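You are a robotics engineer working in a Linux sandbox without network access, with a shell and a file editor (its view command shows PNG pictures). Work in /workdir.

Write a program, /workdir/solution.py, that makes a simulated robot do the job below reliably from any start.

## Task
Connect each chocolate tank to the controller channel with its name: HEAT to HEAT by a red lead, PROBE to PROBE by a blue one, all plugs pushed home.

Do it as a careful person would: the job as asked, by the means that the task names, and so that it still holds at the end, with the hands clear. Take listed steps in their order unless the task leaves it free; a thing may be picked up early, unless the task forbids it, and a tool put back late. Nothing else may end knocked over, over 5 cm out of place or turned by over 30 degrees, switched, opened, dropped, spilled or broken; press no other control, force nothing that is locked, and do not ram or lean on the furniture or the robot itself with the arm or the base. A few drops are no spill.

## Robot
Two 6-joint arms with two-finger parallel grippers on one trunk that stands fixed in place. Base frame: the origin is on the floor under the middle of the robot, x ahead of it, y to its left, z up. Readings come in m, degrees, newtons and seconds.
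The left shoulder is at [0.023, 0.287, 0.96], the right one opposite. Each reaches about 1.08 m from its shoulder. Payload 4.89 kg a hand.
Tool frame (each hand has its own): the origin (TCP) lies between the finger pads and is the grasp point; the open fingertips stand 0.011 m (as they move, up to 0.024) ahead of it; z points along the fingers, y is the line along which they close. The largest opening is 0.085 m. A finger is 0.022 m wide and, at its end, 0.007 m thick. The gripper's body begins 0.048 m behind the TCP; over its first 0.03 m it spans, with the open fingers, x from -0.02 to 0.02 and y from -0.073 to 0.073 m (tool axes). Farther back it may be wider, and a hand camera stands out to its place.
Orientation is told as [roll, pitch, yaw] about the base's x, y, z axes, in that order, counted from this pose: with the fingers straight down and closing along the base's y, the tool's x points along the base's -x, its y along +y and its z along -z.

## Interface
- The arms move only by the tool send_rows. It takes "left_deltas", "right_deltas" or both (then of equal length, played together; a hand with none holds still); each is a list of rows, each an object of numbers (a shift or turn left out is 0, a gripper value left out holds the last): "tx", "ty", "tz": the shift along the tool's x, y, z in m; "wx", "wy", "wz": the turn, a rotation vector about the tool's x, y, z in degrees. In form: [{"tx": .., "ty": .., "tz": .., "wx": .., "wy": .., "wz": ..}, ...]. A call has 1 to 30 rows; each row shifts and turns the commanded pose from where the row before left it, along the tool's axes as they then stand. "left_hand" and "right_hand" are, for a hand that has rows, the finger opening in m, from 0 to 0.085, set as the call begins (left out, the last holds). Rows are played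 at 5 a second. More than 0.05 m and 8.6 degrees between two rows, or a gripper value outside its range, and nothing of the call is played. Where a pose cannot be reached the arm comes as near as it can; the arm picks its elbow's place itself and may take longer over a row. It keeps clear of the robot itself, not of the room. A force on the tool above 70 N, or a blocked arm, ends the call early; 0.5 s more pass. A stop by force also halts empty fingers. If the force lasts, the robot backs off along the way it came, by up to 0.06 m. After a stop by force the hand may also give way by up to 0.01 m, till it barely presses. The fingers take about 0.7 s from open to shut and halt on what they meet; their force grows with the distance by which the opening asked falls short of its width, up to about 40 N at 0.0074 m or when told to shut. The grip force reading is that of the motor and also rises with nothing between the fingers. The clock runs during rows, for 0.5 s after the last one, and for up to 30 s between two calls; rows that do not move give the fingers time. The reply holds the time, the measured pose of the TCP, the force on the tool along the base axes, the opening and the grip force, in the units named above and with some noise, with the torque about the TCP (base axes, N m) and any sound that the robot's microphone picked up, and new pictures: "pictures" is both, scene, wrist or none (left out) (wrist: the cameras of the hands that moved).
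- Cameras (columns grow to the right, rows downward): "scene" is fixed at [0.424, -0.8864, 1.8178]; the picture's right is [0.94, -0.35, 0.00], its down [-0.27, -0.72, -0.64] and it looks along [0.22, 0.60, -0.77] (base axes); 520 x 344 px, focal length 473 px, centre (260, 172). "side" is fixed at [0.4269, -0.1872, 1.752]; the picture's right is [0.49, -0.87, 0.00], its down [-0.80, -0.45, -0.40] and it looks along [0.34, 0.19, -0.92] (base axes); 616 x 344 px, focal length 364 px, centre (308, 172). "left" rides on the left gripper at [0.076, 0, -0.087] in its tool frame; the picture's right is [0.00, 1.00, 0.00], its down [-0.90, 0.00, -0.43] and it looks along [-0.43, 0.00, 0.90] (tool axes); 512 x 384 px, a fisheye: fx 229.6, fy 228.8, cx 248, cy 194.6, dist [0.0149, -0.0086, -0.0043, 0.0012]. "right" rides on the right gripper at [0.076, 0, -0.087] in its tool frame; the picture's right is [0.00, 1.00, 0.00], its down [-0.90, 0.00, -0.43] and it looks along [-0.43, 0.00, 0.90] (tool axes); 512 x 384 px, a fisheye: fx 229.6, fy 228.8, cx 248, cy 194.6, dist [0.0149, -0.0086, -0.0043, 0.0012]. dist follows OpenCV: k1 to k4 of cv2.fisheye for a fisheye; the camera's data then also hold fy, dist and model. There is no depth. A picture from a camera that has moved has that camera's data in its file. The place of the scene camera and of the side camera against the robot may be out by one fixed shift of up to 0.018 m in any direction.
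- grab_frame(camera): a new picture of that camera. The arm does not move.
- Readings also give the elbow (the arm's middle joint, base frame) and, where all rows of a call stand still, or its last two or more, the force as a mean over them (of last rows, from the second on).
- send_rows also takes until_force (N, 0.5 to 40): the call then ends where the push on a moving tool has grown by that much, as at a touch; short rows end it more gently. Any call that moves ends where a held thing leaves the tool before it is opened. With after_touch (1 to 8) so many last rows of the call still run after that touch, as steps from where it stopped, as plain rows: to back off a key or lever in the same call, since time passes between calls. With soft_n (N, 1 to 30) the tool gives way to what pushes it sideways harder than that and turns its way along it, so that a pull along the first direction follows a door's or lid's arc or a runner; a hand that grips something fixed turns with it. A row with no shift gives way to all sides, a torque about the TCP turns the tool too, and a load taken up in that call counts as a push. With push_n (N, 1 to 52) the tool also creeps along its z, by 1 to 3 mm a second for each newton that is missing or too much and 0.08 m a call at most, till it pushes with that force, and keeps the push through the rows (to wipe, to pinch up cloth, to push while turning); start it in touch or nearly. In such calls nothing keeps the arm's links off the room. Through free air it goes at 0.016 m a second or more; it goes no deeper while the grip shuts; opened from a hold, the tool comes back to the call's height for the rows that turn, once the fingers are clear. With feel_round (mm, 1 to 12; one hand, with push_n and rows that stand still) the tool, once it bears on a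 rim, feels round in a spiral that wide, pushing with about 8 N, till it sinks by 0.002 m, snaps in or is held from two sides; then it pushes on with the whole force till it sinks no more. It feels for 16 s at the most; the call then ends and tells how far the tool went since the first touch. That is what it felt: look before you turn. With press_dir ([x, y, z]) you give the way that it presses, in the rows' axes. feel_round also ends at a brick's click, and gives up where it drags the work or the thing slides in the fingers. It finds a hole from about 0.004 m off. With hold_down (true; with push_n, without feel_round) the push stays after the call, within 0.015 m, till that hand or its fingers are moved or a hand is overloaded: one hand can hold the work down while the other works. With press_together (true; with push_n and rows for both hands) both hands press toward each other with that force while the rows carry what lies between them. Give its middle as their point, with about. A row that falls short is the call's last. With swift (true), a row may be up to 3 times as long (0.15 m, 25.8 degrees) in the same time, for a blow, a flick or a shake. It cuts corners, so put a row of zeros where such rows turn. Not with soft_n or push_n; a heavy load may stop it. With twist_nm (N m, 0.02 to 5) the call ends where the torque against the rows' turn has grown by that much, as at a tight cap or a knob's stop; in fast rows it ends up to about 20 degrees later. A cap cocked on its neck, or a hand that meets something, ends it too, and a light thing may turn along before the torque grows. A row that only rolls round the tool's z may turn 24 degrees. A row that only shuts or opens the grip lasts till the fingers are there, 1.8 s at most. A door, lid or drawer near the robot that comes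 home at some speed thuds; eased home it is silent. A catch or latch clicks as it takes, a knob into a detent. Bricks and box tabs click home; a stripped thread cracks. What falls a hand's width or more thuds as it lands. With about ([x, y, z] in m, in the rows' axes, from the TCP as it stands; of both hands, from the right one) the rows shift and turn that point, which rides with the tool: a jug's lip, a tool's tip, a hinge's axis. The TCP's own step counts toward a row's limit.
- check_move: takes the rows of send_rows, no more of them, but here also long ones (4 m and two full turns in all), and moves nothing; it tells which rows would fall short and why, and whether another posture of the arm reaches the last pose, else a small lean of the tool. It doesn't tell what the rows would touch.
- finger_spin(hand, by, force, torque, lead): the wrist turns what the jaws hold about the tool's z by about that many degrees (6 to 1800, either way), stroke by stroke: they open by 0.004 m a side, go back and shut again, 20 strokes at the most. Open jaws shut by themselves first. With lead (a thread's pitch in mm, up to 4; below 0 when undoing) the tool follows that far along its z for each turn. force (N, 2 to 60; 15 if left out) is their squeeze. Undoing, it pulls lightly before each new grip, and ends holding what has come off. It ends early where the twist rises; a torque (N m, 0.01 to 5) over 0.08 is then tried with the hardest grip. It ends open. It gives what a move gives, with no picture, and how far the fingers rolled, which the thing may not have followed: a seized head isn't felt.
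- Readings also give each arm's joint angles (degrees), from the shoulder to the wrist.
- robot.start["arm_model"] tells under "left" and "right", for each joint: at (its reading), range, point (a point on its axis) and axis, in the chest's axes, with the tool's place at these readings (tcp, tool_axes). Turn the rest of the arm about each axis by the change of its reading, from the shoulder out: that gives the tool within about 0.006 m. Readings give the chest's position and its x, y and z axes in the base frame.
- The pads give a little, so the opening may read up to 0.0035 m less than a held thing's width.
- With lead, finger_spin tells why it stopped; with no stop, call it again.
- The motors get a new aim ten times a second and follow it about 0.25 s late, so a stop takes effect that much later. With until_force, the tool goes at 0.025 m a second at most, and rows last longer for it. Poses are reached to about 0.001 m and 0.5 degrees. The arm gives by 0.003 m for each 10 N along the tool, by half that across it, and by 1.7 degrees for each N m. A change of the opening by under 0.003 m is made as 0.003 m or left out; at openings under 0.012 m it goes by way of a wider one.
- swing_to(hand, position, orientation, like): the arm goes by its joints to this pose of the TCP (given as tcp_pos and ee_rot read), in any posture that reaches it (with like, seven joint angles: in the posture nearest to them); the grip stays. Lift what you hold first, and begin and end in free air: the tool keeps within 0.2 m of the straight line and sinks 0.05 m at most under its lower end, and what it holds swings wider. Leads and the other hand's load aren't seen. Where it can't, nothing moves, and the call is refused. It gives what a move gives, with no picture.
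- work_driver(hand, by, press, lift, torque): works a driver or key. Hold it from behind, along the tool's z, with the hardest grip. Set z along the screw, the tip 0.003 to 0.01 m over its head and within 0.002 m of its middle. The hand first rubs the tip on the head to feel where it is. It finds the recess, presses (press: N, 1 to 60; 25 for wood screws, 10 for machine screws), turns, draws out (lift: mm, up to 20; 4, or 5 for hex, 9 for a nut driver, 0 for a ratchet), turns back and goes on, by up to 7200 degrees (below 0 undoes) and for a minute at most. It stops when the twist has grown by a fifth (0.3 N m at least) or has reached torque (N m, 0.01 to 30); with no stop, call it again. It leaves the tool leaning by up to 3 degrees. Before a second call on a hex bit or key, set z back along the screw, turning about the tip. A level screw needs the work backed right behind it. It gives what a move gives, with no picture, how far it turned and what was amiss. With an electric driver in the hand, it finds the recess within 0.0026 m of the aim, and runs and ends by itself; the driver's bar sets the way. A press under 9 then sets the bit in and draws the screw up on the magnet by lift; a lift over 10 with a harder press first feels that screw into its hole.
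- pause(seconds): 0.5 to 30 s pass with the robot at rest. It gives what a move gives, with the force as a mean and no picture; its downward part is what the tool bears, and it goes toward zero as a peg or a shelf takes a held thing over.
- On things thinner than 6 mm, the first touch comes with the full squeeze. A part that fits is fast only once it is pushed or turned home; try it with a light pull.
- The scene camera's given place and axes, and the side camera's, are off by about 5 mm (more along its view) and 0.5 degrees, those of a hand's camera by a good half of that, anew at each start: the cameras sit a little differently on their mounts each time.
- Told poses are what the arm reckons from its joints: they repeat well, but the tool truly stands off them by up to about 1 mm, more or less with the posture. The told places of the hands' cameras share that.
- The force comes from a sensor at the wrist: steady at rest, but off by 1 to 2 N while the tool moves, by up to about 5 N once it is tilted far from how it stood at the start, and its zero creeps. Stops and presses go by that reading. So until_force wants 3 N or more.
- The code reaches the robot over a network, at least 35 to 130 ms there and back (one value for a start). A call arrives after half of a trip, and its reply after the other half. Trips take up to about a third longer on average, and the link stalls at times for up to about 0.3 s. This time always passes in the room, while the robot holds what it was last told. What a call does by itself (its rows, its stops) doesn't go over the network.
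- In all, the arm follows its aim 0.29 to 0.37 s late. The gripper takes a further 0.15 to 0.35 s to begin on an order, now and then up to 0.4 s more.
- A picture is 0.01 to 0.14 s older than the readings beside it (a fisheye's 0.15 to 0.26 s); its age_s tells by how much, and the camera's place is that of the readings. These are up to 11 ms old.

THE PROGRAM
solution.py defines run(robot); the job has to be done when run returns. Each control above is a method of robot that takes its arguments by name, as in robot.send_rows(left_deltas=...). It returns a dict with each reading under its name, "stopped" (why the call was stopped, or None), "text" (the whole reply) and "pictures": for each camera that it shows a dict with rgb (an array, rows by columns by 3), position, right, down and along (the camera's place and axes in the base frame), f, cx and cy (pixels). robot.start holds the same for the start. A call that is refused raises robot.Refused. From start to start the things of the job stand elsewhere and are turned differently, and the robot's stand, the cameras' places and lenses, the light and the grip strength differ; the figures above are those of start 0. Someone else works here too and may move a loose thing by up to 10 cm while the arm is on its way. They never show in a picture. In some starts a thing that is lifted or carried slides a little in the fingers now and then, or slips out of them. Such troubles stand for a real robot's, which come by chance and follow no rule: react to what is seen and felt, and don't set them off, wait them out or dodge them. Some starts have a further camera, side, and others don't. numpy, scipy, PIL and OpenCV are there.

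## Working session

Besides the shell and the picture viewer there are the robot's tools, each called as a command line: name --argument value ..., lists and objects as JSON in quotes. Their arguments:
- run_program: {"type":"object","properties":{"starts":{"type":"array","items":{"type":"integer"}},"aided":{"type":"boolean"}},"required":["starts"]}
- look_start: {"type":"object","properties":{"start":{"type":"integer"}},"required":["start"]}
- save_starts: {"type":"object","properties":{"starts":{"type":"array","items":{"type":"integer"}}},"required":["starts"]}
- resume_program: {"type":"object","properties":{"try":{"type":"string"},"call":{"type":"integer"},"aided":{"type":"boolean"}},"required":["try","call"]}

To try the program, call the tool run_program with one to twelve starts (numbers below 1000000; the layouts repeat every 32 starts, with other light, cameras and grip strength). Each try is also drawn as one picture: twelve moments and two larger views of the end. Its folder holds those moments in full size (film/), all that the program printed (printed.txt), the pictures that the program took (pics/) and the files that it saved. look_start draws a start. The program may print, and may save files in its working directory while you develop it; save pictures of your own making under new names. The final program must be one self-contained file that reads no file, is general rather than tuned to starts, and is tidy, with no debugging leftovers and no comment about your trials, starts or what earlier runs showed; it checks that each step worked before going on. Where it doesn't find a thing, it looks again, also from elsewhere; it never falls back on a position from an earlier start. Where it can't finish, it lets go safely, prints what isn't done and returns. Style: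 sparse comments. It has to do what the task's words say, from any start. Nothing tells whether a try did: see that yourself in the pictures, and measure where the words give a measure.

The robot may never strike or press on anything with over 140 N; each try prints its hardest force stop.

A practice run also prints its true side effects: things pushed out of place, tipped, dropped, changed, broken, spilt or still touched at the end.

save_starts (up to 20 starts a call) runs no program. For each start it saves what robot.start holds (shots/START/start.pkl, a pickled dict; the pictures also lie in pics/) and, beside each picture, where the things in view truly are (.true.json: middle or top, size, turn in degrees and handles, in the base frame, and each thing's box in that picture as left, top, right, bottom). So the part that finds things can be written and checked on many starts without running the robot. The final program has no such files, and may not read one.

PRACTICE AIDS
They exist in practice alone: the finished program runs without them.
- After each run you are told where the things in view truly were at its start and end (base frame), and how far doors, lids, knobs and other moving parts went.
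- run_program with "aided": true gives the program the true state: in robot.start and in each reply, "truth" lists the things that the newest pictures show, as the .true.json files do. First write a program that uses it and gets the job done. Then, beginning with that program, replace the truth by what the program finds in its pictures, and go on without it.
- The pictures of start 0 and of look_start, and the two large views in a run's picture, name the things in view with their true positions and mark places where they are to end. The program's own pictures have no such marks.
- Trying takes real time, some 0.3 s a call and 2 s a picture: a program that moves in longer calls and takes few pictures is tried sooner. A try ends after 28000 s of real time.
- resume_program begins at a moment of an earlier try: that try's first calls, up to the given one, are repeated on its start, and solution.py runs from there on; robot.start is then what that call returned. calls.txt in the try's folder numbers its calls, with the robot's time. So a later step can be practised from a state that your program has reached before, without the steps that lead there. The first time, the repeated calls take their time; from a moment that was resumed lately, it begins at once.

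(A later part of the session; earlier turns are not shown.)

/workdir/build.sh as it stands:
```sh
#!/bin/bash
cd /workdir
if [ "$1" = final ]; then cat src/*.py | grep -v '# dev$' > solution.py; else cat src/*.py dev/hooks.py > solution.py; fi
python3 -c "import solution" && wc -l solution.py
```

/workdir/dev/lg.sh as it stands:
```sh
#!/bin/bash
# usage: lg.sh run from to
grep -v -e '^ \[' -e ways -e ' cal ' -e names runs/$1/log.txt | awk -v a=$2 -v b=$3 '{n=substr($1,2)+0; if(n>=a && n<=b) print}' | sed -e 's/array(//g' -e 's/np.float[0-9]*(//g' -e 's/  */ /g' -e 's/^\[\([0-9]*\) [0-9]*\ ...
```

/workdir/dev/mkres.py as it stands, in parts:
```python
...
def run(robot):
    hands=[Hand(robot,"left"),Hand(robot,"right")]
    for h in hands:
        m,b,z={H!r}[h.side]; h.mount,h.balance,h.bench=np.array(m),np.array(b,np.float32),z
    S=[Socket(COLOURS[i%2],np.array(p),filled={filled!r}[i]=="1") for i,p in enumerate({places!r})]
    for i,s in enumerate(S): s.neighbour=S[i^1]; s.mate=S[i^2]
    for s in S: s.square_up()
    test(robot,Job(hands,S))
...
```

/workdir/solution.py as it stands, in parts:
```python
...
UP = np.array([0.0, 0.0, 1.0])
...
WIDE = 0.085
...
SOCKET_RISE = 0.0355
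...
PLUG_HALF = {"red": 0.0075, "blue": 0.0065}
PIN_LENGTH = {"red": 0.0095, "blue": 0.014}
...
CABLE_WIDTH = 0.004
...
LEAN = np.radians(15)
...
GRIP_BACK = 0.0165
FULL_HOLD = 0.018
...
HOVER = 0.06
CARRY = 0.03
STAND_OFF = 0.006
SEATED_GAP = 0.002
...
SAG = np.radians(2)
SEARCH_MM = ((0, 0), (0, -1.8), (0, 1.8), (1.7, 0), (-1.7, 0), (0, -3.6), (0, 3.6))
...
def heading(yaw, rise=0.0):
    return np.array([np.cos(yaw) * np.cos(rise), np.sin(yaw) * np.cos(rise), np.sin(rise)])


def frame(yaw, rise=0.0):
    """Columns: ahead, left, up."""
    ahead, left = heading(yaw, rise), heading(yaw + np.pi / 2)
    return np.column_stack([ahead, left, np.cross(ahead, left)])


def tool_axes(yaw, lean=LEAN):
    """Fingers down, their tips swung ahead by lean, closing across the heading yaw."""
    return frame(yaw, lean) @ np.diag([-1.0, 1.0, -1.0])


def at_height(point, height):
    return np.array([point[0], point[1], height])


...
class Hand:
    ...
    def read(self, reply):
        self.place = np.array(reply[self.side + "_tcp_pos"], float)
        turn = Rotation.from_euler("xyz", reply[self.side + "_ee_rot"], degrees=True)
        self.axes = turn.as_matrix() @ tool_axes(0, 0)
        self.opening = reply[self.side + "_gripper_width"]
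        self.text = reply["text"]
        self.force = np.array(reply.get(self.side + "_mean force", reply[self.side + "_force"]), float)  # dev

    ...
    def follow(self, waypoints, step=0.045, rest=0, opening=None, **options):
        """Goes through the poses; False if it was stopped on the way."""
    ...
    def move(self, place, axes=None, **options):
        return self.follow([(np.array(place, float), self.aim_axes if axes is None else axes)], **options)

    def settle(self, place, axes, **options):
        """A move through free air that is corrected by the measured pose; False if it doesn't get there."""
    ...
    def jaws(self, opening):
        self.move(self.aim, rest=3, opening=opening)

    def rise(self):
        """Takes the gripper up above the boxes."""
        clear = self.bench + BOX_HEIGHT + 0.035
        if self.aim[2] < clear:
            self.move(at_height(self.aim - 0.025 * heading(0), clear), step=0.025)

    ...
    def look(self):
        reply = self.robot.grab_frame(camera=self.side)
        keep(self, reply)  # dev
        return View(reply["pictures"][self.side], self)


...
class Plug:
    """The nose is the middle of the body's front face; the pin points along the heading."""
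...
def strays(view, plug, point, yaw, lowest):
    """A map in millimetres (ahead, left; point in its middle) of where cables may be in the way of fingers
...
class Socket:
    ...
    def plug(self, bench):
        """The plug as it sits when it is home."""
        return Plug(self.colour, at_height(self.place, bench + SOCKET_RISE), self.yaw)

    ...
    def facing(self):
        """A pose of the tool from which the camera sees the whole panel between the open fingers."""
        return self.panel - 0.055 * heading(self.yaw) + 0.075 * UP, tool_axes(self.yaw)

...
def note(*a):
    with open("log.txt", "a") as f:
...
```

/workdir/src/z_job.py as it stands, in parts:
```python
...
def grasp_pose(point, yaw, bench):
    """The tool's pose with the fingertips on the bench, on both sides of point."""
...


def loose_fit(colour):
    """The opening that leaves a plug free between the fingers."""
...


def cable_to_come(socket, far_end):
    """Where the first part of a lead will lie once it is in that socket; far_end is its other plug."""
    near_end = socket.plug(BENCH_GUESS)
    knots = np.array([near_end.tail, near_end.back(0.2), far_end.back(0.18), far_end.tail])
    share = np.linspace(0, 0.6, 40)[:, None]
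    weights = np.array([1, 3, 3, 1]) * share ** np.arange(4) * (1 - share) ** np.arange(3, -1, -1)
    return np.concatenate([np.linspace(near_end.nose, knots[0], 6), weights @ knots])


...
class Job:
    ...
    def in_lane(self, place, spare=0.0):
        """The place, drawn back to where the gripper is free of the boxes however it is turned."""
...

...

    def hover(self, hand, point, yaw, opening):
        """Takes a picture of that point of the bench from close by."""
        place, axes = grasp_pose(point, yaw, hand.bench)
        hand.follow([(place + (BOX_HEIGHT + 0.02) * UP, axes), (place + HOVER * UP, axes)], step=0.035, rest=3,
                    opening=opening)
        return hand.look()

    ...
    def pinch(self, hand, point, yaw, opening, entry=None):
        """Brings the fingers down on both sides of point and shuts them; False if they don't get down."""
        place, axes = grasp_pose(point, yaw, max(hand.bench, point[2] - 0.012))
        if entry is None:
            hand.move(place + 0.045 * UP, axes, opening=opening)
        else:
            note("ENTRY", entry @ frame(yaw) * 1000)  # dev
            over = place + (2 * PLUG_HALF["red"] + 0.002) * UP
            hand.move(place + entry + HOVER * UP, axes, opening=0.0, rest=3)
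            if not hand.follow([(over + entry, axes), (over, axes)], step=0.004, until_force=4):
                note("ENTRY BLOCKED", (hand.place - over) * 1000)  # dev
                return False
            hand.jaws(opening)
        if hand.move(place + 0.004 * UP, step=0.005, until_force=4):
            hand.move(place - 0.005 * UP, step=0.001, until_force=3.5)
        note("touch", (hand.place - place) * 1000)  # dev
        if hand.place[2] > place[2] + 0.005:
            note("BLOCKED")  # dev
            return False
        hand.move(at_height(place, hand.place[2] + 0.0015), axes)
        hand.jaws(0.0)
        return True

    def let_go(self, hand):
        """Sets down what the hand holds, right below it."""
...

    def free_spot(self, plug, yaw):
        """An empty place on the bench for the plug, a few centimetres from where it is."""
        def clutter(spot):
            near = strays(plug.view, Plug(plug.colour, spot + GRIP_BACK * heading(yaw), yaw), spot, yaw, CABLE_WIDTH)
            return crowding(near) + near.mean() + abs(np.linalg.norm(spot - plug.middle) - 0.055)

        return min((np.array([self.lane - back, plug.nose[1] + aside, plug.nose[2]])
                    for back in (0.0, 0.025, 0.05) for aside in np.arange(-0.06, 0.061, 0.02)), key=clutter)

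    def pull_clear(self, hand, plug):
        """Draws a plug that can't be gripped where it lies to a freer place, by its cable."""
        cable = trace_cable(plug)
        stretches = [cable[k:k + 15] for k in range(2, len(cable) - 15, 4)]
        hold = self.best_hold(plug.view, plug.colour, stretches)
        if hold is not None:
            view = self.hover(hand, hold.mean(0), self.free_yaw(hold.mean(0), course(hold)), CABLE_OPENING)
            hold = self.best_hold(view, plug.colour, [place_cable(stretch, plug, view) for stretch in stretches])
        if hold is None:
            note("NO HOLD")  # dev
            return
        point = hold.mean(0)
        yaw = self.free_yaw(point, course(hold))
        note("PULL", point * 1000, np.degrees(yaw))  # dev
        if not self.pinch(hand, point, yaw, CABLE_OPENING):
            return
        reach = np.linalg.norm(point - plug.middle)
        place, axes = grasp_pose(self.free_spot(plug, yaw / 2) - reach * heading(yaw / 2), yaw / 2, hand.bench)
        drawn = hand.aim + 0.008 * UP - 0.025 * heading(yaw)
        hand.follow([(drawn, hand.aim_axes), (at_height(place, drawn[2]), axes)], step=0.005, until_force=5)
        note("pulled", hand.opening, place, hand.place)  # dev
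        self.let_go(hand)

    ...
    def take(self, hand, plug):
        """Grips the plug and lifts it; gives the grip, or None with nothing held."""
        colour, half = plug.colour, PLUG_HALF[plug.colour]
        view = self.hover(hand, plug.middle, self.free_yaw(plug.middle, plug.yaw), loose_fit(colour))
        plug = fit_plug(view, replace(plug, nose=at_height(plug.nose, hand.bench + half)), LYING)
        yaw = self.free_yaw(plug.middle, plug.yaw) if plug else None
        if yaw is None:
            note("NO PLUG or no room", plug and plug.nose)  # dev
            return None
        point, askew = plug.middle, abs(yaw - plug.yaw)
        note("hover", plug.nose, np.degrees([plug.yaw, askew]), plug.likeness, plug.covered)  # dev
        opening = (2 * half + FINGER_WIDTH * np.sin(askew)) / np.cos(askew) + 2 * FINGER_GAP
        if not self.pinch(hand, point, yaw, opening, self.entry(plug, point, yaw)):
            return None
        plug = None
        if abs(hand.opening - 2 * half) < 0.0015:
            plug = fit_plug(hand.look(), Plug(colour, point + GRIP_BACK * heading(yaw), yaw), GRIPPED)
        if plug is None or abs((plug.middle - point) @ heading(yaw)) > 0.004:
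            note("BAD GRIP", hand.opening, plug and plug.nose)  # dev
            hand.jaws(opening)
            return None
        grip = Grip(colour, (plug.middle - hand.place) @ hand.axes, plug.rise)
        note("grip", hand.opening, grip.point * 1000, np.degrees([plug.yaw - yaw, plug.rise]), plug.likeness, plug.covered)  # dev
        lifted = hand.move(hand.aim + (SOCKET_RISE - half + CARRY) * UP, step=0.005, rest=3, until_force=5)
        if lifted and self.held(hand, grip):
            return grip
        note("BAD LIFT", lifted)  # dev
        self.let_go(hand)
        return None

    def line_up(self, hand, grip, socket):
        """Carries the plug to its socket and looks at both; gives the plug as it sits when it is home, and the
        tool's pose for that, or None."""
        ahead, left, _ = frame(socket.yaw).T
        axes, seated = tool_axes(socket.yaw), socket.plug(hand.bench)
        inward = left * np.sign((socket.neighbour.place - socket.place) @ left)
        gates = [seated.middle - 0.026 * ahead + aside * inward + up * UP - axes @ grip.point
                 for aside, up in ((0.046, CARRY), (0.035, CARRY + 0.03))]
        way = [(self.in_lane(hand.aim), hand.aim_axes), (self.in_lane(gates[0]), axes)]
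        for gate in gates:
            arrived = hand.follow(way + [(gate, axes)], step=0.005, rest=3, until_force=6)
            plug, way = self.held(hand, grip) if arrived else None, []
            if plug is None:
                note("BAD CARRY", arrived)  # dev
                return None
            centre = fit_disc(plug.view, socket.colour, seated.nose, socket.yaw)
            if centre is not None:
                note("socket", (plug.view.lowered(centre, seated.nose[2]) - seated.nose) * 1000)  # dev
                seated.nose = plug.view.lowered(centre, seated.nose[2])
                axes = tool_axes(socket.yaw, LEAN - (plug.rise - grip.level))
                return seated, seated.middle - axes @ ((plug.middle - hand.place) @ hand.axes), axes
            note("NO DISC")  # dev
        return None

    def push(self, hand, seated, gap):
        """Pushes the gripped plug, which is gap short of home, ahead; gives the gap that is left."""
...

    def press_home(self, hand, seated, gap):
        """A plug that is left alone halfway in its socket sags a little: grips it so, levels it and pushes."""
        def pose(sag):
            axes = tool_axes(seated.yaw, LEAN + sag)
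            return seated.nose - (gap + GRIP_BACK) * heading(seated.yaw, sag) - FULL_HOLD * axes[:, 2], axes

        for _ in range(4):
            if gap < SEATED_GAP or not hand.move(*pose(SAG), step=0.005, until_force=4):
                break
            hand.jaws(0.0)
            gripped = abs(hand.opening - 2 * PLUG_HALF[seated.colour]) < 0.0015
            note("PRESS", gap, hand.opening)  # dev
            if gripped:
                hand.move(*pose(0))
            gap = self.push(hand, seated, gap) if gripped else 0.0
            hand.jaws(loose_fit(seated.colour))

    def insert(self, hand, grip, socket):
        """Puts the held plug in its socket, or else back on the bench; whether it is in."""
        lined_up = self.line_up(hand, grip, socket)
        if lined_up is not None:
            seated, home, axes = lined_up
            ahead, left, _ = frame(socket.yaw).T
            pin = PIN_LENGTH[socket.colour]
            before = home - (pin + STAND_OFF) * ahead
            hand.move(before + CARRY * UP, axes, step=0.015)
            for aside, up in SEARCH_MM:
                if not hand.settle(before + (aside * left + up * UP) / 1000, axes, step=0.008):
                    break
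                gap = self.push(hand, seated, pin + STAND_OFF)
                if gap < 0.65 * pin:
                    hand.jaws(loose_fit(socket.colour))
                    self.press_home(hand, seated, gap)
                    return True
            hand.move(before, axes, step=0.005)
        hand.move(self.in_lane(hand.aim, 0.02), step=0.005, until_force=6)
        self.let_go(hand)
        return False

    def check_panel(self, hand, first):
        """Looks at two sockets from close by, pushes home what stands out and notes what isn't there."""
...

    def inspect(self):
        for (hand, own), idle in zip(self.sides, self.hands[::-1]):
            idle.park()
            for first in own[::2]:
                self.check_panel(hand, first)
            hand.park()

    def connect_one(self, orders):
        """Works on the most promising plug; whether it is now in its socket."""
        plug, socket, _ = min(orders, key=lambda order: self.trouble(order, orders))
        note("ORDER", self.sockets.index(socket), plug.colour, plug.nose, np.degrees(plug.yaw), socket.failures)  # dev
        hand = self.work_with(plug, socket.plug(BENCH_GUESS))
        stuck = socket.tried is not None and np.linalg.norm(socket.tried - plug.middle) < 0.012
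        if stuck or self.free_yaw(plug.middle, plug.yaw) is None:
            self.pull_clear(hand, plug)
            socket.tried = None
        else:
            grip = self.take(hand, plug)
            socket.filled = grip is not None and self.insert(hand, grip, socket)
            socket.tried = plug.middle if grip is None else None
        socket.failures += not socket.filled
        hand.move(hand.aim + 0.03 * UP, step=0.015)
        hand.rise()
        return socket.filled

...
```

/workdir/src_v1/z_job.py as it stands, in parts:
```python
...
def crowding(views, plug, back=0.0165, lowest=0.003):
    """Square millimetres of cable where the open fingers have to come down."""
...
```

```bash
cd /workdir && python3 - <<'E'
p='src/z_job.py'; s=open(p).read()
s=s.replace('''    def hover(self, hand, point''','''    def gently(self, hand, waypoints, force, step=0.005, rest=0):
        """A move that ends when a cable comes taut; the plugs that are in then have to be pressed once more."""
        if hand.follow(waypoints, step=step, rest=rest, until_force=force):
            return True
        note("TUG", hand.place * 1000)  # dev
        for socket in self.sockets:
            socket.home = False
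        return False

    def hover(self, hand, point''')
s=s.replace("if not hand.follow([(over + entry, axes), (over, axes)], step=0.004, until_force=4):","if not self.gently(hand, [(over + entry, axes), (over, axes)], 4, step=0.004):")
s=s.replace("lifted = hand.move(hand.aim + (SOCKET_RISE - half + CARRY) * UP, step=0.005, rest=3, until_force=5)","lifted = self.gently(hand, [(hand.aim + (SOCKET_RISE - half + CARRY) * UP, hand.aim_axes)], 5, rest=3)")
s=s.replace("arrived = hand.follow(way + [(gate, axes)], step=0.005, rest=3, until_force=6)","arrived = self.gently(hand, way + [(gate, axes)], 6, rest=3)")
s=s.replace("hand.move(self.in_lane(hand.aim, 0.02), step=0.005, until_force=6)","self.gently(hand, [(self.in_lane(hand.aim, 0.02), hand.aim_axes)], 6)")
a=s.index('    def free_spot'); b=s.index('    def pull_clear')
s=s[:a]+'''    def draw_to(self, plug, far_end, point, yaw):
        """Where to take that point of the cable, so that the plug comes to an empty place and the lead stays slack."""
        behind = np.linalg.norm(point - plug.middle) * heading(yaw)

        def cost(spot):
            near = strays(plug.view, Plug(plug.colour, spot + GRIP_BACK * heading(yaw), yaw), spot, yaw, CABLE_WIDTH)
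            stretched = np.linalg.norm(spot - behind - far_end.tail) - np.linalg.norm(point - far_end.tail)
            way = np.linalg.norm(spot - plug.middle)
            return crowding(near) + near.mean() + abs(way - 0.055) + 10 * max(stretched, 0)

        return min((np.array([self.lane - back, plug.nose[1] + aside, plug.nose[2]])
                    for back in (0.0, 0.025, 0.05) for aside in np.arange(-0.1, 0.101, 0.02)), key=cost) - behind

'''+s[b:]
s=s.replace("def pull_clear(self, hand, plug):","def pull_clear(self, hand, plug, far_end):")
s=s.replace('''        reach = np.linalg.norm(point - plug.middle)
        place, axes = grasp_pose(self.free_spot(plug, yaw / 2) - reach * heading(yaw / 2), yaw / 2, hand.bench)
''','''        place, axes = grasp_pose(self.draw_to(plug, far_end, point, yaw / 2), yaw / 2, hand.bench)
''')
s=s.replace("hand.follow([(drawn, hand.aim_axes), (at_height(place, drawn[2]), axes)], step=0.005, until_force=5)","self.gently(hand, [(drawn, hand.aim_axes), (at_height(place, drawn[2]), axes)], 5)")
s=s.replace("plug, socket, _ = min(orders, key","plug, socket, far_end = min(orders, key").replace("self.pull_clear(hand, plug)","self.pull_clear(hand, plug, far_end)")
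a=s.index('    def press_home'); b=s.index('    def inspect')
s=s[:a]+'''    def press_home(self, hand, seated, gap):
        """Grips a plug that sags halfway in its socket, levels it and pushes; whether it is then home."""
        def pose(sag):
            axes = tool_axes(seated.yaw, LEAN + sag)
            return seated.nose - (gap + GRIP_BACK) * heading(seated.yaw, sag) - FULL_HOLD * axes[:, 2], axes

        for _ in range(4):
            if not hand.move(*pose(SAG if gap > SEATED_GAP else 0), step=0.005, until_force=4):
                return False
            hand.jaws(0.0)
            gripped = holds_plug(hand, seated.colour)
            note("PRESS", gap, hand.opening)  # dev
            if gripped:
                hand.move(*pose(0))
                gap = self.push(hand, seated, gap)
            hand.jaws(loose_fit(seated.colour))
            if not gripped or gap < SEATED_GAP:
                return gripped
        return False

    def insert(self, hand, grip, socket):
        """Puts the held plug in its socket, or else back on the bench."""
        lined_up = self.line_up(hand, grip, socket)
        if lined_up is not None:
            seated, home, axes = lined_up
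            ahead, left, _ = frame(socket.yaw).T
            pin = PIN_LENGTH[socket.colour]
            before = home - (pin + STAND_OFF) * ahead
            hand.move(before + CARRY * UP, axes, step=0.015)
            for aside, up in SEARCH_MM:
                if not hand.settle(before + (aside * left + up * UP) / 1000, axes, step=0.008):
                    break
                gap = self.push(hand, seated, pin + STAND_OFF)
                if gap < 0.65 * pin:
                    hand.jaws(loose_fit(socket.colour))
                    socket.filled, socket.home = True, gap <= 0 or self.press_home(hand, seated, gap)
                    return
            hand.move(before, axes, step=0.005)
        self.gently(hand, [(self.in_lane(hand.aim, 0.02), hand.aim_axes)], 6)
        self.let_go(hand)

    def check_panel(self, hand, first):
        """Looks at two sockets from close by, presses the plugs that may not be home and notes what isn't there."""
        place, axes = first.facing()
        hand.move(place + HOVER * UP, axes)
        unsure = [first, first.neighbour]
        for aside, allowed in ((0.0, 0.6 * SEATED_GAP), (0.015, SEATED_GAP), (-0.015, SEATED_GAP)):
            hand.move(place + aside * frame(first.yaw)[:, 1], axes, step=0.02, opening=WIDE, rest=3)
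            view = hand.look()
            gaps = {socket: socket.gap(view) for socket in unsure}
            unsure = [socket for socket, gap in gaps.items() if gap is None or gap > allowed or not socket.home]
            for socket in unsure:
                socket.filled, socket.home = gaps[socket] is not None, False
                if socket.filled:
                    seated = socket.plug(hand.bench)
                    over = seated.back(gaps[socket] + GRIP_BACK) - FULL_HOLD * axes[:, 2] + HOVER * UP
                    hand.move(over, axes, step=0.015, opening=loose_fit(socket.colour), rest=3)
                    socket.home = self.press_home(hand, seated, gaps[socket])
                    hand.move(over, axes, step=0.015)
            if not unsure:
                break
        hand.rise()

'''+s[b:]
s=s.replace('''            socket.filled = grip is not None and self.insert(hand, grip, socket)
            socket.tried = plug.middle if grip is None else None
''','''            socket.tried = plug.middle if grip is None else None
            if grip is not None:
                self.insert(hand, grip, socket)
''')
s=s.replace("if abs(hand.opening - 2 * half) < 0.0015:","if holds_plug(hand, colour):")
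s=s.replace('''def cable_to_come''','''def holds_plug(hand, colour):
    return abs(hand.opening - 2 * PLUG_HALF[colour]) < 0.0015


def cable_to_come''',1)
open(p,'w').write(s)
p='dev/mkres.py'; s=open(p).read()
s=s.replace('filled={filled!r}[i]=="1")','filled={filled!r}[i]=="1",home={filled!r}[i]=="1")')
open(p,'w').write(s)
E
cat runs/010_start*/log.txt | grep ' grip ' | awk '{print $4}' | sort | uniq -c | tr '\n' ' '; ./build.sh; python3 -m pyflakes solution.py 2>&1 | head
cat > dev/sum.sh <<'E'
#!/bin/bash
cd /workdir
for d in runs/$1_start*; do r=$(basename $d); echo "== $r: $(cat $d/printed.txt | head -3 | tr '\n' ' ' | tr -d ',') $(tail -1 $d/calls.txt)"; dev/lg.sh $r 0 999 110 | grep -e 'push.*False' -e BAD -e ENTRY -e PULL -e 'NO ' -e STOP -e SHORT -e TUG -e PRESS -e BLOCKED -e 'inspect.*None' | head -${2:-12} | tr '\n' ';'; echo; done
E
chmod +x dev/sum.sh
```

```text
     12 0.0127      17 0.0128      12 0.0129       1 0.0131       6 0.0132       5 0.0133      20 0.0147      16 0.0148      11 0.0149 1109 solution.py
python3.13: No module named pyflakes
```

run_program --starts '[47,48,50,51,53,54,55,56,57,58,59,60]'

```text
start 47: the program ran to its end; ended at 488 s after 253 calls; force stops 0; side effects: none; picture: runs/019_start47/film.png
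truly, at the start (base frame, m): red lead middle [0.617, 0.17, 0.743]; red plug middle [0.728, 0.228, 0.747], turned -94.0 degrees; red plug middle [0.72, 0.098, 0.747], turned -94.0 degrees; blue lead middle [0.674, 0.031, 0.743]; blue plug middle [0.794, 0.071, 0.746], turned -102.0 degrees; blue plug middle [0.767, -0.056, 0.746], turned -102.0 degrees; red lead middle [0.671, -0.146, 0.743]; red plug middle [0.793, -0.115, 0.747], turned -107.0 degrees; red plug middle [0.755, -0.239, 0.747], turned -107.0 degrees; blue lead middle [0.672, -0.195, 0.744]; blue plug middle [0.794, -0.161, 0.746], turned -105.0 degrees; blue plug middle [0.76, -0.287, 0.746], turned -105.0 degrees
truly, at the end (base frame, m): red lead middle [0.746, 0.144, 0.759]; red plug middle [0.845, 0.248, 0.776], turned -85.0 degrees; red plug middle [0.844, 0.042, 0.776], turned -92.0 degrees; blue lead middle [0.746, 0.081, 0.758]; blue plug middle [0.853, 0.179, 0.776], turned -85.0 degrees; blue plug middle [0.845, -0.014, 0.776], turned -92.0 degrees; red lead middle [0.74, -0.174, 0.757]; red plug middle [0.841, -0.078, 0.776], turned -92.0 degrees; red plug middle [0.837, -0.277, 0.776], turned -92.0 degrees; blue lead middle [0.74, -0.239, 0.759]; blue plug middle [0.841, -0.134, 0.776], turned -92.0 degrees; blue plug middle [0.837, -0.347, 0.776], turned -92.0 degrees
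filled [1, 1, 1, 1, 1, 1, 1, 1] failures [0, 0, 0, 0, 0, 0, 0, 0]

start 48: the program ran to its end; ended at 781 s after 373 calls; force stops 0; side effects: none; picture: runs/019_start48/film.png
truly, at the start (base frame, m): red lead middle [0.672, 0.228, 0.743]; red plug middle [0.785, 0.282, 0.747], turned -96.0 degrees; red plug middle [0.773, 0.153, 0.747], turned -96.0 degrees; blue lead middle [0.651, 0.054, 0.744]; blue plug middle [0.775, 0.082, 0.746], turned -108.0 degrees; blue plug middle [0.736, -0.042, 0.746], turned -108.0 degrees; red lead middle [0.676, 0.007, 0.743]; red plug middle [0.798, 0.03, 0.747], turned -110.0 degrees; red plug middle [0.753, -0.092, 0.747], turned -110.0 degrees; blue lead middle [0.697, -0.308, 0.743]; blue plug middle [0.808, -0.244, 0.746], turned -91.0 degrees; blue plug middle [0.806, -0.374, 0.746], turned -91.0 degrees
truly, at the end (base frame, m): red lead middle [0.761, 0.254, 0.757]; red plug middle [0.861, 0.357, 0.776], turned -90.0 degrees; red plug middle [0.854, 0.147, 0.776], turned -91.0 degrees; blue lead middle [0.757, 0.19, 0.765]; blue plug middle [0.863, 0.287, 0.776], turned -90.0 degrees; blue plug middle [0.855, 0.091, 0.776], turned -91.0 degrees; red lead middle [0.751, -0.072, 0.757]; red plug middle [0.852, 0.027, 0.776], turned -91.0 degrees; red plug middle [0.847, -0.173, 0.776], turned -88.0 degrees; blue lead middle [0.797, -0.118, 0.771]; blue plug middle [0.853, -0.029, 0.776], turned -91.0 degrees; blue plug middle [0.852, -0.243, 0.776], turned -88.0 degrees
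filled [1, 1, 1, 1, 1, 1, 1, 1] failures [0, 0, 0, 0, 0, 4, 0, 0]

start 50: the program ran to its end; ended at 705 s after 350 calls; force stops 0; side effects: none; picture: runs/019_start50/film.png
truly, at the start (base frame, m): red lead middle [0.66, 0.253, 0.743]; red plug middle [0.777, 0.298, 0.747], turned -100.0 degrees; red plug middle [0.755, 0.17, 0.747], turned -100.0 degrees; blue lead middle [0.659, -0.097, 0.744]; blue plug middle [0.756, -0.013, 0.746], turned -80.0 degrees; blue plug middle [0.779, -0.141, 0.746], turned -80.0 degrees; red lead middle [0.667, -0.165, 0.743]; red plug middle [0.761, -0.082, 0.747], turned -80.0 degrees; red plug middle [0.784, -0.21, 0.747], turned -80.0 degrees; blue lead middle [0.698, -0.391, 0.743]; blue plug middle [0.814, -0.338, 0.746], turned -96.0 degrees; blue plug middle [0.8, -0.467, 0.746], turned -96.0 degrees
truly, at the end (base frame, m): red lead middle [0.753, 0.128, 0.757]; red plug middle [0.85, 0.231, 0.776], turned -85.0 degrees; red plug middle [0.853, 0.033, 0.776], turned -88.0 degrees; blue lead middle [0.755, 0.065, 0.759]; blue plug middle [0.859, 0.162, 0.776], turned -85.0 degrees; blue plug middle [0.857, -0.023, 0.776], turned -88.0 degrees; red lead middle [0.756, -0.177, 0.757]; red plug middle [0.857, -0.087, 0.776], turned -88.0 degrees; red plug middle [0.857, -0.27, 0.776], turned -94.0 degrees; blue lead middle [0.799, -0.218, 0.771]; blue plug middle [0.861, -0.143, 0.776], turned -88.0 degrees; blue plug middle [0.854, -0.34, 0.776], turned -95.0 degrees
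filled [1, 1, 1, 1, 1, 1, 1, 1] failures [0, 0, 0, 0, 0, 2, 0, 0]

start 51: the program ran to its end; ended at 593 s after 291 calls; force stops 0; side effects: none; picture: runs/019_start51/film.png
truly, at the start (base frame, m): red lead middle [0.687, 0.334, 0.743]; red plug middle [0.811, 0.322, 0.747], turned -127.0 degrees; red plug middle [0.734, 0.218, 0.747], turned -127.0 degrees; blue lead middle [0.655, 0.072, 0.743]; blue plug middle [0.773, 0.119, 0.746], turned -99.0 degrees; blue plug middle [0.753, -0.009, 0.746], turned -99.0 degrees; red lead middle [0.657, -0.161, 0.743]; red plug middle [0.735, -0.063, 0.747], turned -70.0 degrees; red plug middle [0.78, -0.185, 0.747], turned -70.0 degrees; blue lead middle [0.701, -0.367, 0.743]; blue plug middle [0.809, -0.3, 0.746], turned -89.0 degrees; blue plug middle [0.811, -0.43, 0.746], turned -89.0 degrees
truly, at the end (base frame, m): red lead middle [0.754, 0.135, 0.76]; red plug middle [0.84, 0.245, 0.776], turned -88.0 degrees; red plug middle [0.864, 0.038, 0.776], turned -90.0 degrees; blue lead middle [0.755, 0.073, 0.758]; blue plug middle [0.845, 0.175, 0.776], turned -88.0 degrees; blue plug middle [0.867, -0.018, 0.776], turned -90.0 degrees; red lead middle [0.765, -0.176, 0.756]; red plug middle [0.864, -0.082, 0.776], turned -90.0 degrees; red plug middle [0.864, -0.279, 0.776], turned -93.0 degrees; blue lead middle [0.767, -0.245, 0.759]; blue plug middle [0.866, -0.138, 0.776], turned -90.0 degrees; blue plug middle [0.866, -0.35, 0.776], turned -90.0 degrees
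filled [1, 1, 1, 1, 1, 1, 1, 1] failures [0, 0, 0, 0, 0, 2, 0, 0]

start 53: the program ran to its end; ended at 686 s after 344 calls; force stops 0; side effects: none; picture: runs/019_start53/film.png
truly, at the start (base frame, m): red lead middle [0.627, 0.155, 0.744]; red plug middle [0.749, 0.183, 0.747], turned -108.0 degrees; red plug middle [0.709, 0.06, 0.747], turned -108.0 degrees; blue lead middle [0.668, 0.071, 0.743]; blue plug middle [0.789, 0.109, 0.746], turned -103.0 degrees; blue plug middle [0.76, -0.018, 0.746], turned -103.0 degrees; red lead middle [0.642, -0.109, 0.743]; red plug middle [0.755, -0.055, 0.747], turned -96.0 degrees; red plug middle [0.742, -0.185, 0.747], turned -96.0 degrees; blue lead middle [0.675, -0.364, 0.743]; blue plug middle [0.758, -0.267, 0.746], turned -71.0 degrees; blue plug middle [0.799, -0.391, 0.746], turned -71.0 degrees; milk chocolate tank middle [1.052, -0.316, 0.803], turned -90.0 degrees
truly, at the end (base frame, m): red lead middle [0.75, 0.132, 0.758]; red plug middle [0.856, 0.223, 0.776], turned -87.0 degrees; red plug middle [0.844, 0.034, 0.776], turned -93.0 degrees; blue lead middle [0.749, 0.069, 0.758]; blue plug middle [0.862, 0.154, 0.776], turned -87.0 degrees; blue plug middle [0.844, -0.022, 0.776], turned -93.0 degrees; red lead middle [0.751, -0.186, 0.759]; red plug middle [0.839, -0.086, 0.776], turned -92.0 degrees; red plug middle [0.861, -0.281, 0.776], turned -90.0 degrees; blue lead middle [0.753, -0.251, 0.757]; blue plug middle [0.839, -0.142, 0.776], turned -92.0 degrees; blue plug middle [0.864, -0.351, 0.776], turned -90.0 degrees
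filled [1, 1, 1, 1, 1, 1, 1, 1] failures [0, 0, 0, 0, 0, 0, 2, 0]

start 54: the program ran to its end; ended at 529 s after 256 calls; force stops 0; side effects: none; picture: runs/019_start54/film.png
truly, at the start (base frame, m): red lead middle [0.681, 0.235, 0.743]; red plug middle [0.783, 0.307, 0.747], turned -86.0 degrees; red plug middle [0.792, 0.177, 0.747], turned -86.0 degrees; blue lead middle [0.636, -0.063, 0.743]; blue plug middle [0.733, 0.018, 0.746], turned -81.0 degrees; blue plug middle [0.754, -0.11, 0.746], turned -81.0 degrees; red lead middle [0.687, -0.113, 0.744]; red plug middle [0.796, -0.051, 0.747], turned -92.0 degrees; red plug middle [0.792, -0.181, 0.747], turned -92.0 degrees; blue lead middle [0.644, -0.296, 0.743]; blue plug middle [0.768, -0.265, 0.746], turned -107.0 degrees; blue plug middle [0.73, -0.39, 0.746], turned -107.0 degrees
truly, at the end (base frame, m): red lead middle [0.756, 0.124, 0.756]; red plug middle [0.846, 0.229, 0.775], turned -83.0 degrees; red plug middle [0.864, 0.033, 0.776], turned -92.0 degrees; blue lead middle [0.771, 0.035, 0.761]; blue plug middle [0.856, 0.16, 0.776], turned -83.0 degrees; blue plug middle [0.865, -0.023, 0.776], turned -91.0 degrees; red lead middle [0.773, -0.151, 0.763]; red plug middle [0.861, -0.087, 0.776], turned -92.0 degrees; red plug middle [0.864, -0.271, 0.776], turned -90.0 degrees; blue lead middle [0.763, -0.243, 0.757]; blue plug middle [0.861, -0.143, 0.776], turned -92.0 degrees; blue plug middle [0.866, -0.341, 0.776], turned -90.0 degrees
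filled [1, 1, 1, 1, 1, 1, 1, 1] failures [0, 0, 0, 0, 0, 0, 0, 0]

start 55: the program ran to its end; ended at 541 s after 266 calls; force stops 0; side effects: none; picture: runs/019_start55/film.png
truly, at the start (base frame, m): red lead middle [0.7, 0.437, 0.743]; red plug middle [0.821, 0.469, 0.747], turned -107.0 degrees; red plug middle [0.784, 0.344, 0.747], turned -107.0 degrees; blue lead middle [0.675, 0.127, 0.744]; blue plug middle [0.773, 0.209, 0.746], turned -81.0 degrees; blue plug middle [0.793, 0.08, 0.746], turned -81.0 degrees; red lead middle [0.683, 0.104, 0.743]; red plug middle [0.806, 0.135, 0.747], turned -107.0 degrees; red plug middle [0.766, 0.011, 0.747], turned -108.0 degrees; blue lead middle [0.638, -0.255, 0.743]; blue plug middle [0.723, -0.16, 0.746], turned -72.0 degrees; blue plug middle [0.762, -0.284, 0.746], turned -72.0 degrees
truly, at the end (base frame, m): red lead middle [0.753, 0.245, 0.768]; red plug middle [0.851, 0.342, 0.776], turned -93.0 degrees; red plug middle [0.853, 0.138, 0.776], turned -94.0 degrees; blue lead middle [0.764, 0.147, 0.763]; blue plug middle [0.849, 0.272, 0.776], turned -93.0 degrees; blue plug middle [0.851, 0.082, 0.776], turned -94.0 degrees; red lead middle [0.77, -0.054, 0.76]; red plug middle [0.844, 0.019, 0.776], turned -95.0 degrees; red plug middle [0.864, -0.18, 0.776], turned -90.0 degrees; blue lead middle [0.757, -0.146, 0.756]; blue plug middle [0.842, -0.038, 0.776], turned -94.0 degrees; blue plug middle [0.866, -0.25, 0.776], turned -90.0 degrees
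filled [1, 1, 1, 1, 1, 1, 1, 1] failures [0, 0, 0, 0, 0, 0, 0, 0]

start 56: the program ran to its end; ended at 525 s after 255 calls; force stops 0; side effects: none; picture: runs/019_start56/film.png
truly, at the start (base frame, m): red lead middle [0.683, 0.317, 0.743]; red plug middle [0.806, 0.343, 0.747], turned -109.0 degrees; red plug middle [0.763, 0.22, 0.747], turned -109.0 degrees; blue lead middle [0.687, -0.007, 0.743]; blue plug middle [0.789, 0.068, 0.746], turned -84.0 degrees; blue plug middle [0.803, -0.061, 0.746], turned -84.0 degrees; red lead middle [0.663, -0.029, 0.744]; red plug middle [0.777, 0.016, 0.747], turned -100.0 degrees; red plug middle [0.761, -0.108, 0.747], turned -102.0 degrees; blue lead middle [0.6, -0.244, 0.742]; blue plug middle [0.716, -0.19, 0.746], turned -95.0 degrees; blue plug middle [0.703, -0.32, 0.746], turned -95.0 degrees
truly, at the end (base frame, m): red lead middle [0.743, 0.134, 0.759]; red plug middle [0.84, 0.24, 0.776], turned -87.0 degrees; red plug middle [0.843, 0.033, 0.776], turned -89.0 degrees; blue lead middle [0.745, 0.071, 0.758]; blue plug middle [0.847, 0.17, 0.776], turned -87.0 degrees; blue plug middle [0.846, -0.023, 0.776], turned -89.0 degrees; red lead middle [0.754, -0.193, 0.758]; red plug middle [0.845, -0.087, 0.776], turned -89.0 degrees; red plug middle [0.858, -0.291, 0.776], turned -88.0 degrees; blue lead middle [0.758, -0.257, 0.757]; blue plug middle [0.848, -0.143, 0.776], turned -89.0 degrees; blue plug middle [0.863, -0.361, 0.776], turned -89.0 degrees
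filled [1, 1, 1, 1, 1, 1, 1, 1] failures [0, 0, 0, 0, 0, 0, 0, 0]

start 57: the program ran to its end; ended at 520 s after 259 calls; force stops 0; side effects: none; picture: runs/019_start57/film.png
truly, at the start (base frame, m): red lead middle [0.668, 0.149, 0.743]; red plug middle [0.76, 0.235, 0.747], turned -78.0 degrees; red plug middle [0.787, 0.108, 0.747], turned -78.0 degrees; blue lead middle [0.662, -0.102, 0.744]; blue plug middle [0.762, -0.025, 0.746], turned -81.0 degrees; blue plug middle [0.78, -0.154, 0.746], turned -85.0 degrees; red lead middle [0.666, -0.164, 0.743]; red plug middle [0.773, -0.104, 0.747], turned -90.0 degrees; red plug middle [0.773, -0.233, 0.747], turned -94.0 degrees; blue lead middle [0.647, -0.461, 0.743]; blue plug middle [0.701, -0.346, 0.746], turned -55.0 degrees; blue plug middle [0.775, -0.453, 0.746], turned -55.0 degrees
truly, at the end (base frame, m): red lead middle [0.766, 0.1, 0.757]; red plug middle [0.864, 0.2, 0.776], turned -90.0 degrees; red plug middle [0.863, -0.008, 0.776], turned -96.0 degrees; blue lead middle [0.761, 0.037, 0.758]; blue plug middle [0.866, 0.13, 0.776], turned -90.0 degrees; blue plug middle [0.86, -0.064, 0.776], turned -95.0 degrees; red lead middle [0.747, -0.221, 0.757]; red plug middle [0.851, -0.128, 0.776], turned -95.0 degrees; red plug middle [0.837, -0.329, 0.776], turned -91.0 degrees; blue lead middle [0.745, -0.287, 0.759]; blue plug middle [0.848, -0.184, 0.776], turned -95.0 degrees; blue plug middle [0.838, -0.398, 0.776], turned -92.0 degrees
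filled [1, 1, 1, 1, 1, 1, 1, 1] failures [0, 0, 0, 0, 0, 0, 0, 0]

start 58: the program ran to its end; ended at 502 s after 249 calls; force stops 0; side effects: none; picture: runs/019_start58/film.png
truly, at the start (base frame, m): red lead middle [0.657, 0.109, 0.742]; red plug middle [0.753, 0.189, 0.747], turned -82.0 degrees; red plug middle [0.772, 0.06, 0.747], turned -81.0 degrees; blue lead middle [0.723, -0.005, 0.743]; blue plug middle [0.848, 0.04, 0.746], turned -105.0 degrees; blue plug middle [0.814, -0.085, 0.746], turned -105.0 degrees; red lead middle [0.73, -0.26, 0.743]; red plug middle [0.836, -0.194, 0.747], turned -89.0 degrees; red plug middle [0.838, -0.324, 0.747], turned -89.0 degrees; blue lead middle [0.723, -0.405, 0.743]; blue plug middle [0.845, -0.367, 0.746], turned -104.0 degrees; blue plug middle [0.815, -0.494, 0.746], turned -104.0 degrees
truly, at the end (base frame, m): red lead middle [0.795, 0.035, 0.759]; red plug middle [0.891, 0.136, 0.776], turned -85.0 degrees; red plug middle [0.899, -0.056, 0.776], turned -91.0 degrees; blue lead middle [0.797, -0.035, 0.758]; blue plug middle [0.9, 0.067, 0.776], turned -85.0 degrees; blue plug middle [0.9, -0.112, 0.776], turned -91.0 degrees; red lead middle [0.791, -0.263, 0.758]; red plug middle [0.898, -0.177, 0.776], turned -90.0 degrees; red plug middle [0.886, -0.354, 0.776], turned -87.0 degrees; blue lead middle [0.793, -0.328, 0.76]; blue plug middle [0.9, -0.233, 0.776], turned -90.0 degrees; blue plug middle [0.891, -0.423, 0.776], turned -88.0 degrees
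filled [1, 1, 1, 1, 1, 1, 1, 1] failures [0, 0, 0, 0, 0, 0, 0, 0]

start 59: the program ran to its end; ended at 510 s after 261 calls; force stops 0; side effects: none; picture: runs/019_start59/film.png
truly, at the start (base frame, m): red lead middle [0.656, 0.254, 0.743]; red plug middle [0.781, 0.259, 0.747], turned -119.0 degrees; red plug middle [0.718, 0.146, 0.747], turned -119.0 degrees; blue lead middle [0.66, -0.049, 0.744]; blue plug middle [0.766, 0.021, 0.746], turned -87.0 degrees; blue plug middle [0.772, -0.109, 0.746], turned -86.0 degrees; red lead middle [0.686, -0.135, 0.743]; red plug middle [0.782, -0.054, 0.747], turned -81.0 degrees; red plug middle [0.802, -0.183, 0.747], turned -81.0 degrees; blue lead middle [0.634, -0.28, 0.743]; blue plug middle [0.697, -0.17, 0.746], turned -60.0 degrees; blue plug middle [0.762, -0.282, 0.746], turned -60.0 degrees
truly, at the end (base frame, m): red lead middle [0.755, 0.142, 0.757]; red plug middle [0.846, 0.249, 0.776], turned -94.0 degrees; red plug middle [0.854, 0.03, 0.776], turned -92.0 degrees; blue lead middle [0.749, 0.078, 0.757]; blue plug middle [0.842, 0.179, 0.776], turned -94.0 degrees; blue plug middle [0.855, -0.026, 0.776], turned -92.0 degrees; red lead middle [0.748, -0.173, 0.757]; red plug middle [0.851, -0.09, 0.776], turned -91.0 degrees; red plug middle [0.848, -0.265, 0.776], turned -94.0 degrees; blue lead middle [0.746, -0.237, 0.759]; blue plug middle [0.852, -0.146, 0.776], turned -91.0 degrees; blue plug middle [0.846, -0.335, 0.776], turned -94.0 degrees
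filled [1, 1, 1, 1, 1, 1, 1, 1] failures [0, 0, 0, 0, 0, 0, 0, 0]

start 60: the program ran to its end; ended at 501 s after 257 calls; force stops 0; side effects: none; picture: runs/019_start60/film.png
truly, at the start (base frame, m): red lead middle [0.67, -0.002, 0.744]; red plug middle [0.753, 0.091, 0.747], turned -74.0 degrees; red plug middle [0.792, -0.034, 0.747], turned -74.0 degrees; blue lead middle [0.702, -0.037, 0.743]; blue plug middle [0.802, 0.04, 0.746], turned -84.0 degrees; blue plug middle [0.819, -0.088, 0.746], turned -83.0 degrees; red lead middle [0.687, -0.273, 0.743]; red plug middle [0.798, -0.215, 0.747], turned -94.0 degrees; red plug middle [0.79, -0.345, 0.747], turned -94.0 degrees; blue lead middle [0.693, -0.462, 0.743]; blue plug middle [0.813, -0.419, 0.746], turned -101.0 degrees; blue plug middle [0.788, -0.547, 0.746], turned -101.0 degrees
truly, at the end (base frame, m): red lead middle [0.752, 0.035, 0.76]; red plug middle [0.837, 0.144, 0.776], turned -90.0 degrees; red plug middle [0.86, -0.071, 0.776], turned -93.0 degrees; blue lead middle [0.749, -0.03, 0.757]; blue plug middle [0.839, 0.074, 0.776], turned -90.0 degrees; blue plug middle [0.86, -0.127, 0.776], turned -93.0 degrees; red lead middle [0.757, -0.288, 0.757]; red plug middle [0.855, -0.191, 0.776], turned -92.0 degrees; red plug middle [0.855, -0.39, 0.776], turned -91.0 degrees; blue lead middle [0.756, -0.351, 0.759]; blue plug middle [0.855, -0.247, 0.776], turned -92.0 degrees; blue plug middle [0.855, -0.46, 0.776], turned -91.0 degrees
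filled [1, 1, 1, 1, 1, 1, 1, 1] failures [0, 0, 0, 0, 0, 0, 0, 0]
```

```bash
cd /workdir && dev/sum.sh 019
```

```text
== 019_start47: filled [1 1 1 1 1 1 1 1] failures [0 0 0 0 0 0 0 0]  253 487.9 s send_rows
[31] ENTRY [ 0. 10. 0.];
== 019_start48: filled [1 1 1 1 1 1 1 1] failures [0 0 0 0 0 4 0 0]  373 781.3 s send_rows
[55] ENTRY [-4. 4. 0.];[56] TUG [ 799. -227.9 794.3];[56] BAD LIFT False;[59] ENTRY [-14. 4. 0.];[65] PULL [ 774.9 -199.29 742.3 ] -36.538;[68] ENTRY [14. -4. 0.];[68] BLOCKED;[71] PULL [ 783.12 -206.71 741.3 ] -72.350;[78] PRESS -0.000 0.014;[78] push [ 0.29 -0.23 -2. ] [-0.3 -0.6 -0.2] False;[80] PRESS 0.000 0.014;[80] push [0.08 0.1 1.2 ] [-0.8 -0.7 -0.4] False;
== 019_start50: filled [1 1 1 1 1 1 1 1] failures [0 0 0 0 0 2 0 0]  350 704.9 s send_rows
[61] ENTRY [-2. 6. 0.];[62] TUG [ 806.8 -322.8 792.6];[62] BAD LIFT False;[65] PULL [ 779.63 -295.14 743.39] -35.699;[68] ENTRY [12. -4. 0.];[72] PRESS -0.000 0.014;[72] push [ 0.27 0.79 -1.24] [-4.3 0.5 2.1] False;[72] PRESS 0.000 0.012;[72] push [ 0.53 0.28 -0.14] [-2.8 1.6 1.3] False;[74] PRESS 0.000 0.014;[74] push [-0.65 0.69 1.16] [-3.1 2.2 0.3] False;[74] PRESS 0.000 0.013;
== 019_start51: filled [1 1 1 1 1 1 1 1] failures [0 0 0 0 0 2 0 0]  291 593.4 s send_rows
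[57] BAD LIFT True;[66] PULL [ 752.09 -281.84 786.57] -14.537;[69] ENTRY [0. 0. 0.];
== 019_start53: filled [1 1 1 1 1 1 1 1] failures [0 0 0 0 0 0 2 0]  344 686.0 s send_rows
[58] push [-5.37 0.22 -0.13] [-1.2 -0.2 -0.3] False;[58] PRESS 0.005 0.012;[61] ENTRY [ 6. -2. 0.];[61] TUG [ 736.5 -187.5 780.9];[61] ENTRY BLOCKED [ 2.48 -1.15 -1.44];[64] PULL [ 677.92 -178.86 744.24] -17.711;[67] ENTRY [0. 4. 0.];[71] PRESS -0.000 0.014;[71] push [ 0.09 -0.27 0.07] [-2.4 0. 2.5] False;[71] PRESS -0.000 0.012;[71] push [ 0.95 -0.24 -0.33] [-2.3 -1.2 1.2] False;[73] PRESS -0.000 0.014;
== 019_start54: filled [1 1 1 1 1 1 1 1] failures [0 0 0 0 0 0 0 0]  256 528.6 s send_rows
[61] ENTRY [-0. 2. 0.];
== 019_start55: filled [1 1 1 1 1 1 1 1] failures [0 0 0 0 0 0 0 0]  266 541.1 s send_rows
[61] ENTRY [-4. -6. 0.];[66] PRESS 0.001 0.012;[66] push [-0.65 -1.13 0.56] [-2.6 -3.6 1.1] False;
== 019_start56: filled [1 1 1 1 1 1 1 1] failures [0 0 0 0 0 0 0 0]  255 524.8 s send_rows

== 019_start57: filled [1 1 1 1 1 1 1 1] failures [0 0 0 0 0 0 0 0]  259 520.2 s send_rows
[40] push [-13.72 0.06 -0.57] [-1.7 -0.8 2.3] False;[40] push [-14.41 -0. -0.37] [-1.7 -1. 0.1] False;[61] ENTRY [0. 0. 0.];
== 019_start58: filled [1 1 1 1 1 1 1 1] failures [0 0 0 0 0 0 0 0]  249 501.9 s send_rows

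== 019_start59: filled [1 1 1 1 1 1 1 1] failures [0 0 0 0 0 0 0 0]  261 510.1 s send_rows
[52] push [-12.65 -0.1 -1.2 ] [-2. -0.5 1.1] False;[52] push [-12.66 0.2 -0.1 ] [-3.7 0.4 1. ] False;[52] push [-5.36 0.19 -0.7 ] [-1.4 0.7 -0.8] False;[52] PRESS 0.005 0.013;
== 019_start60: filled [1 1 1 1 1 1 1 1] failures [0 0 0 0 0 0 0 0]  257 501.0 s send_rows
[46] push [-2.28 0.31 0.63] [ 3.5 0.3 -2.4] False;[46] PRESS 0.002 0.013;
```

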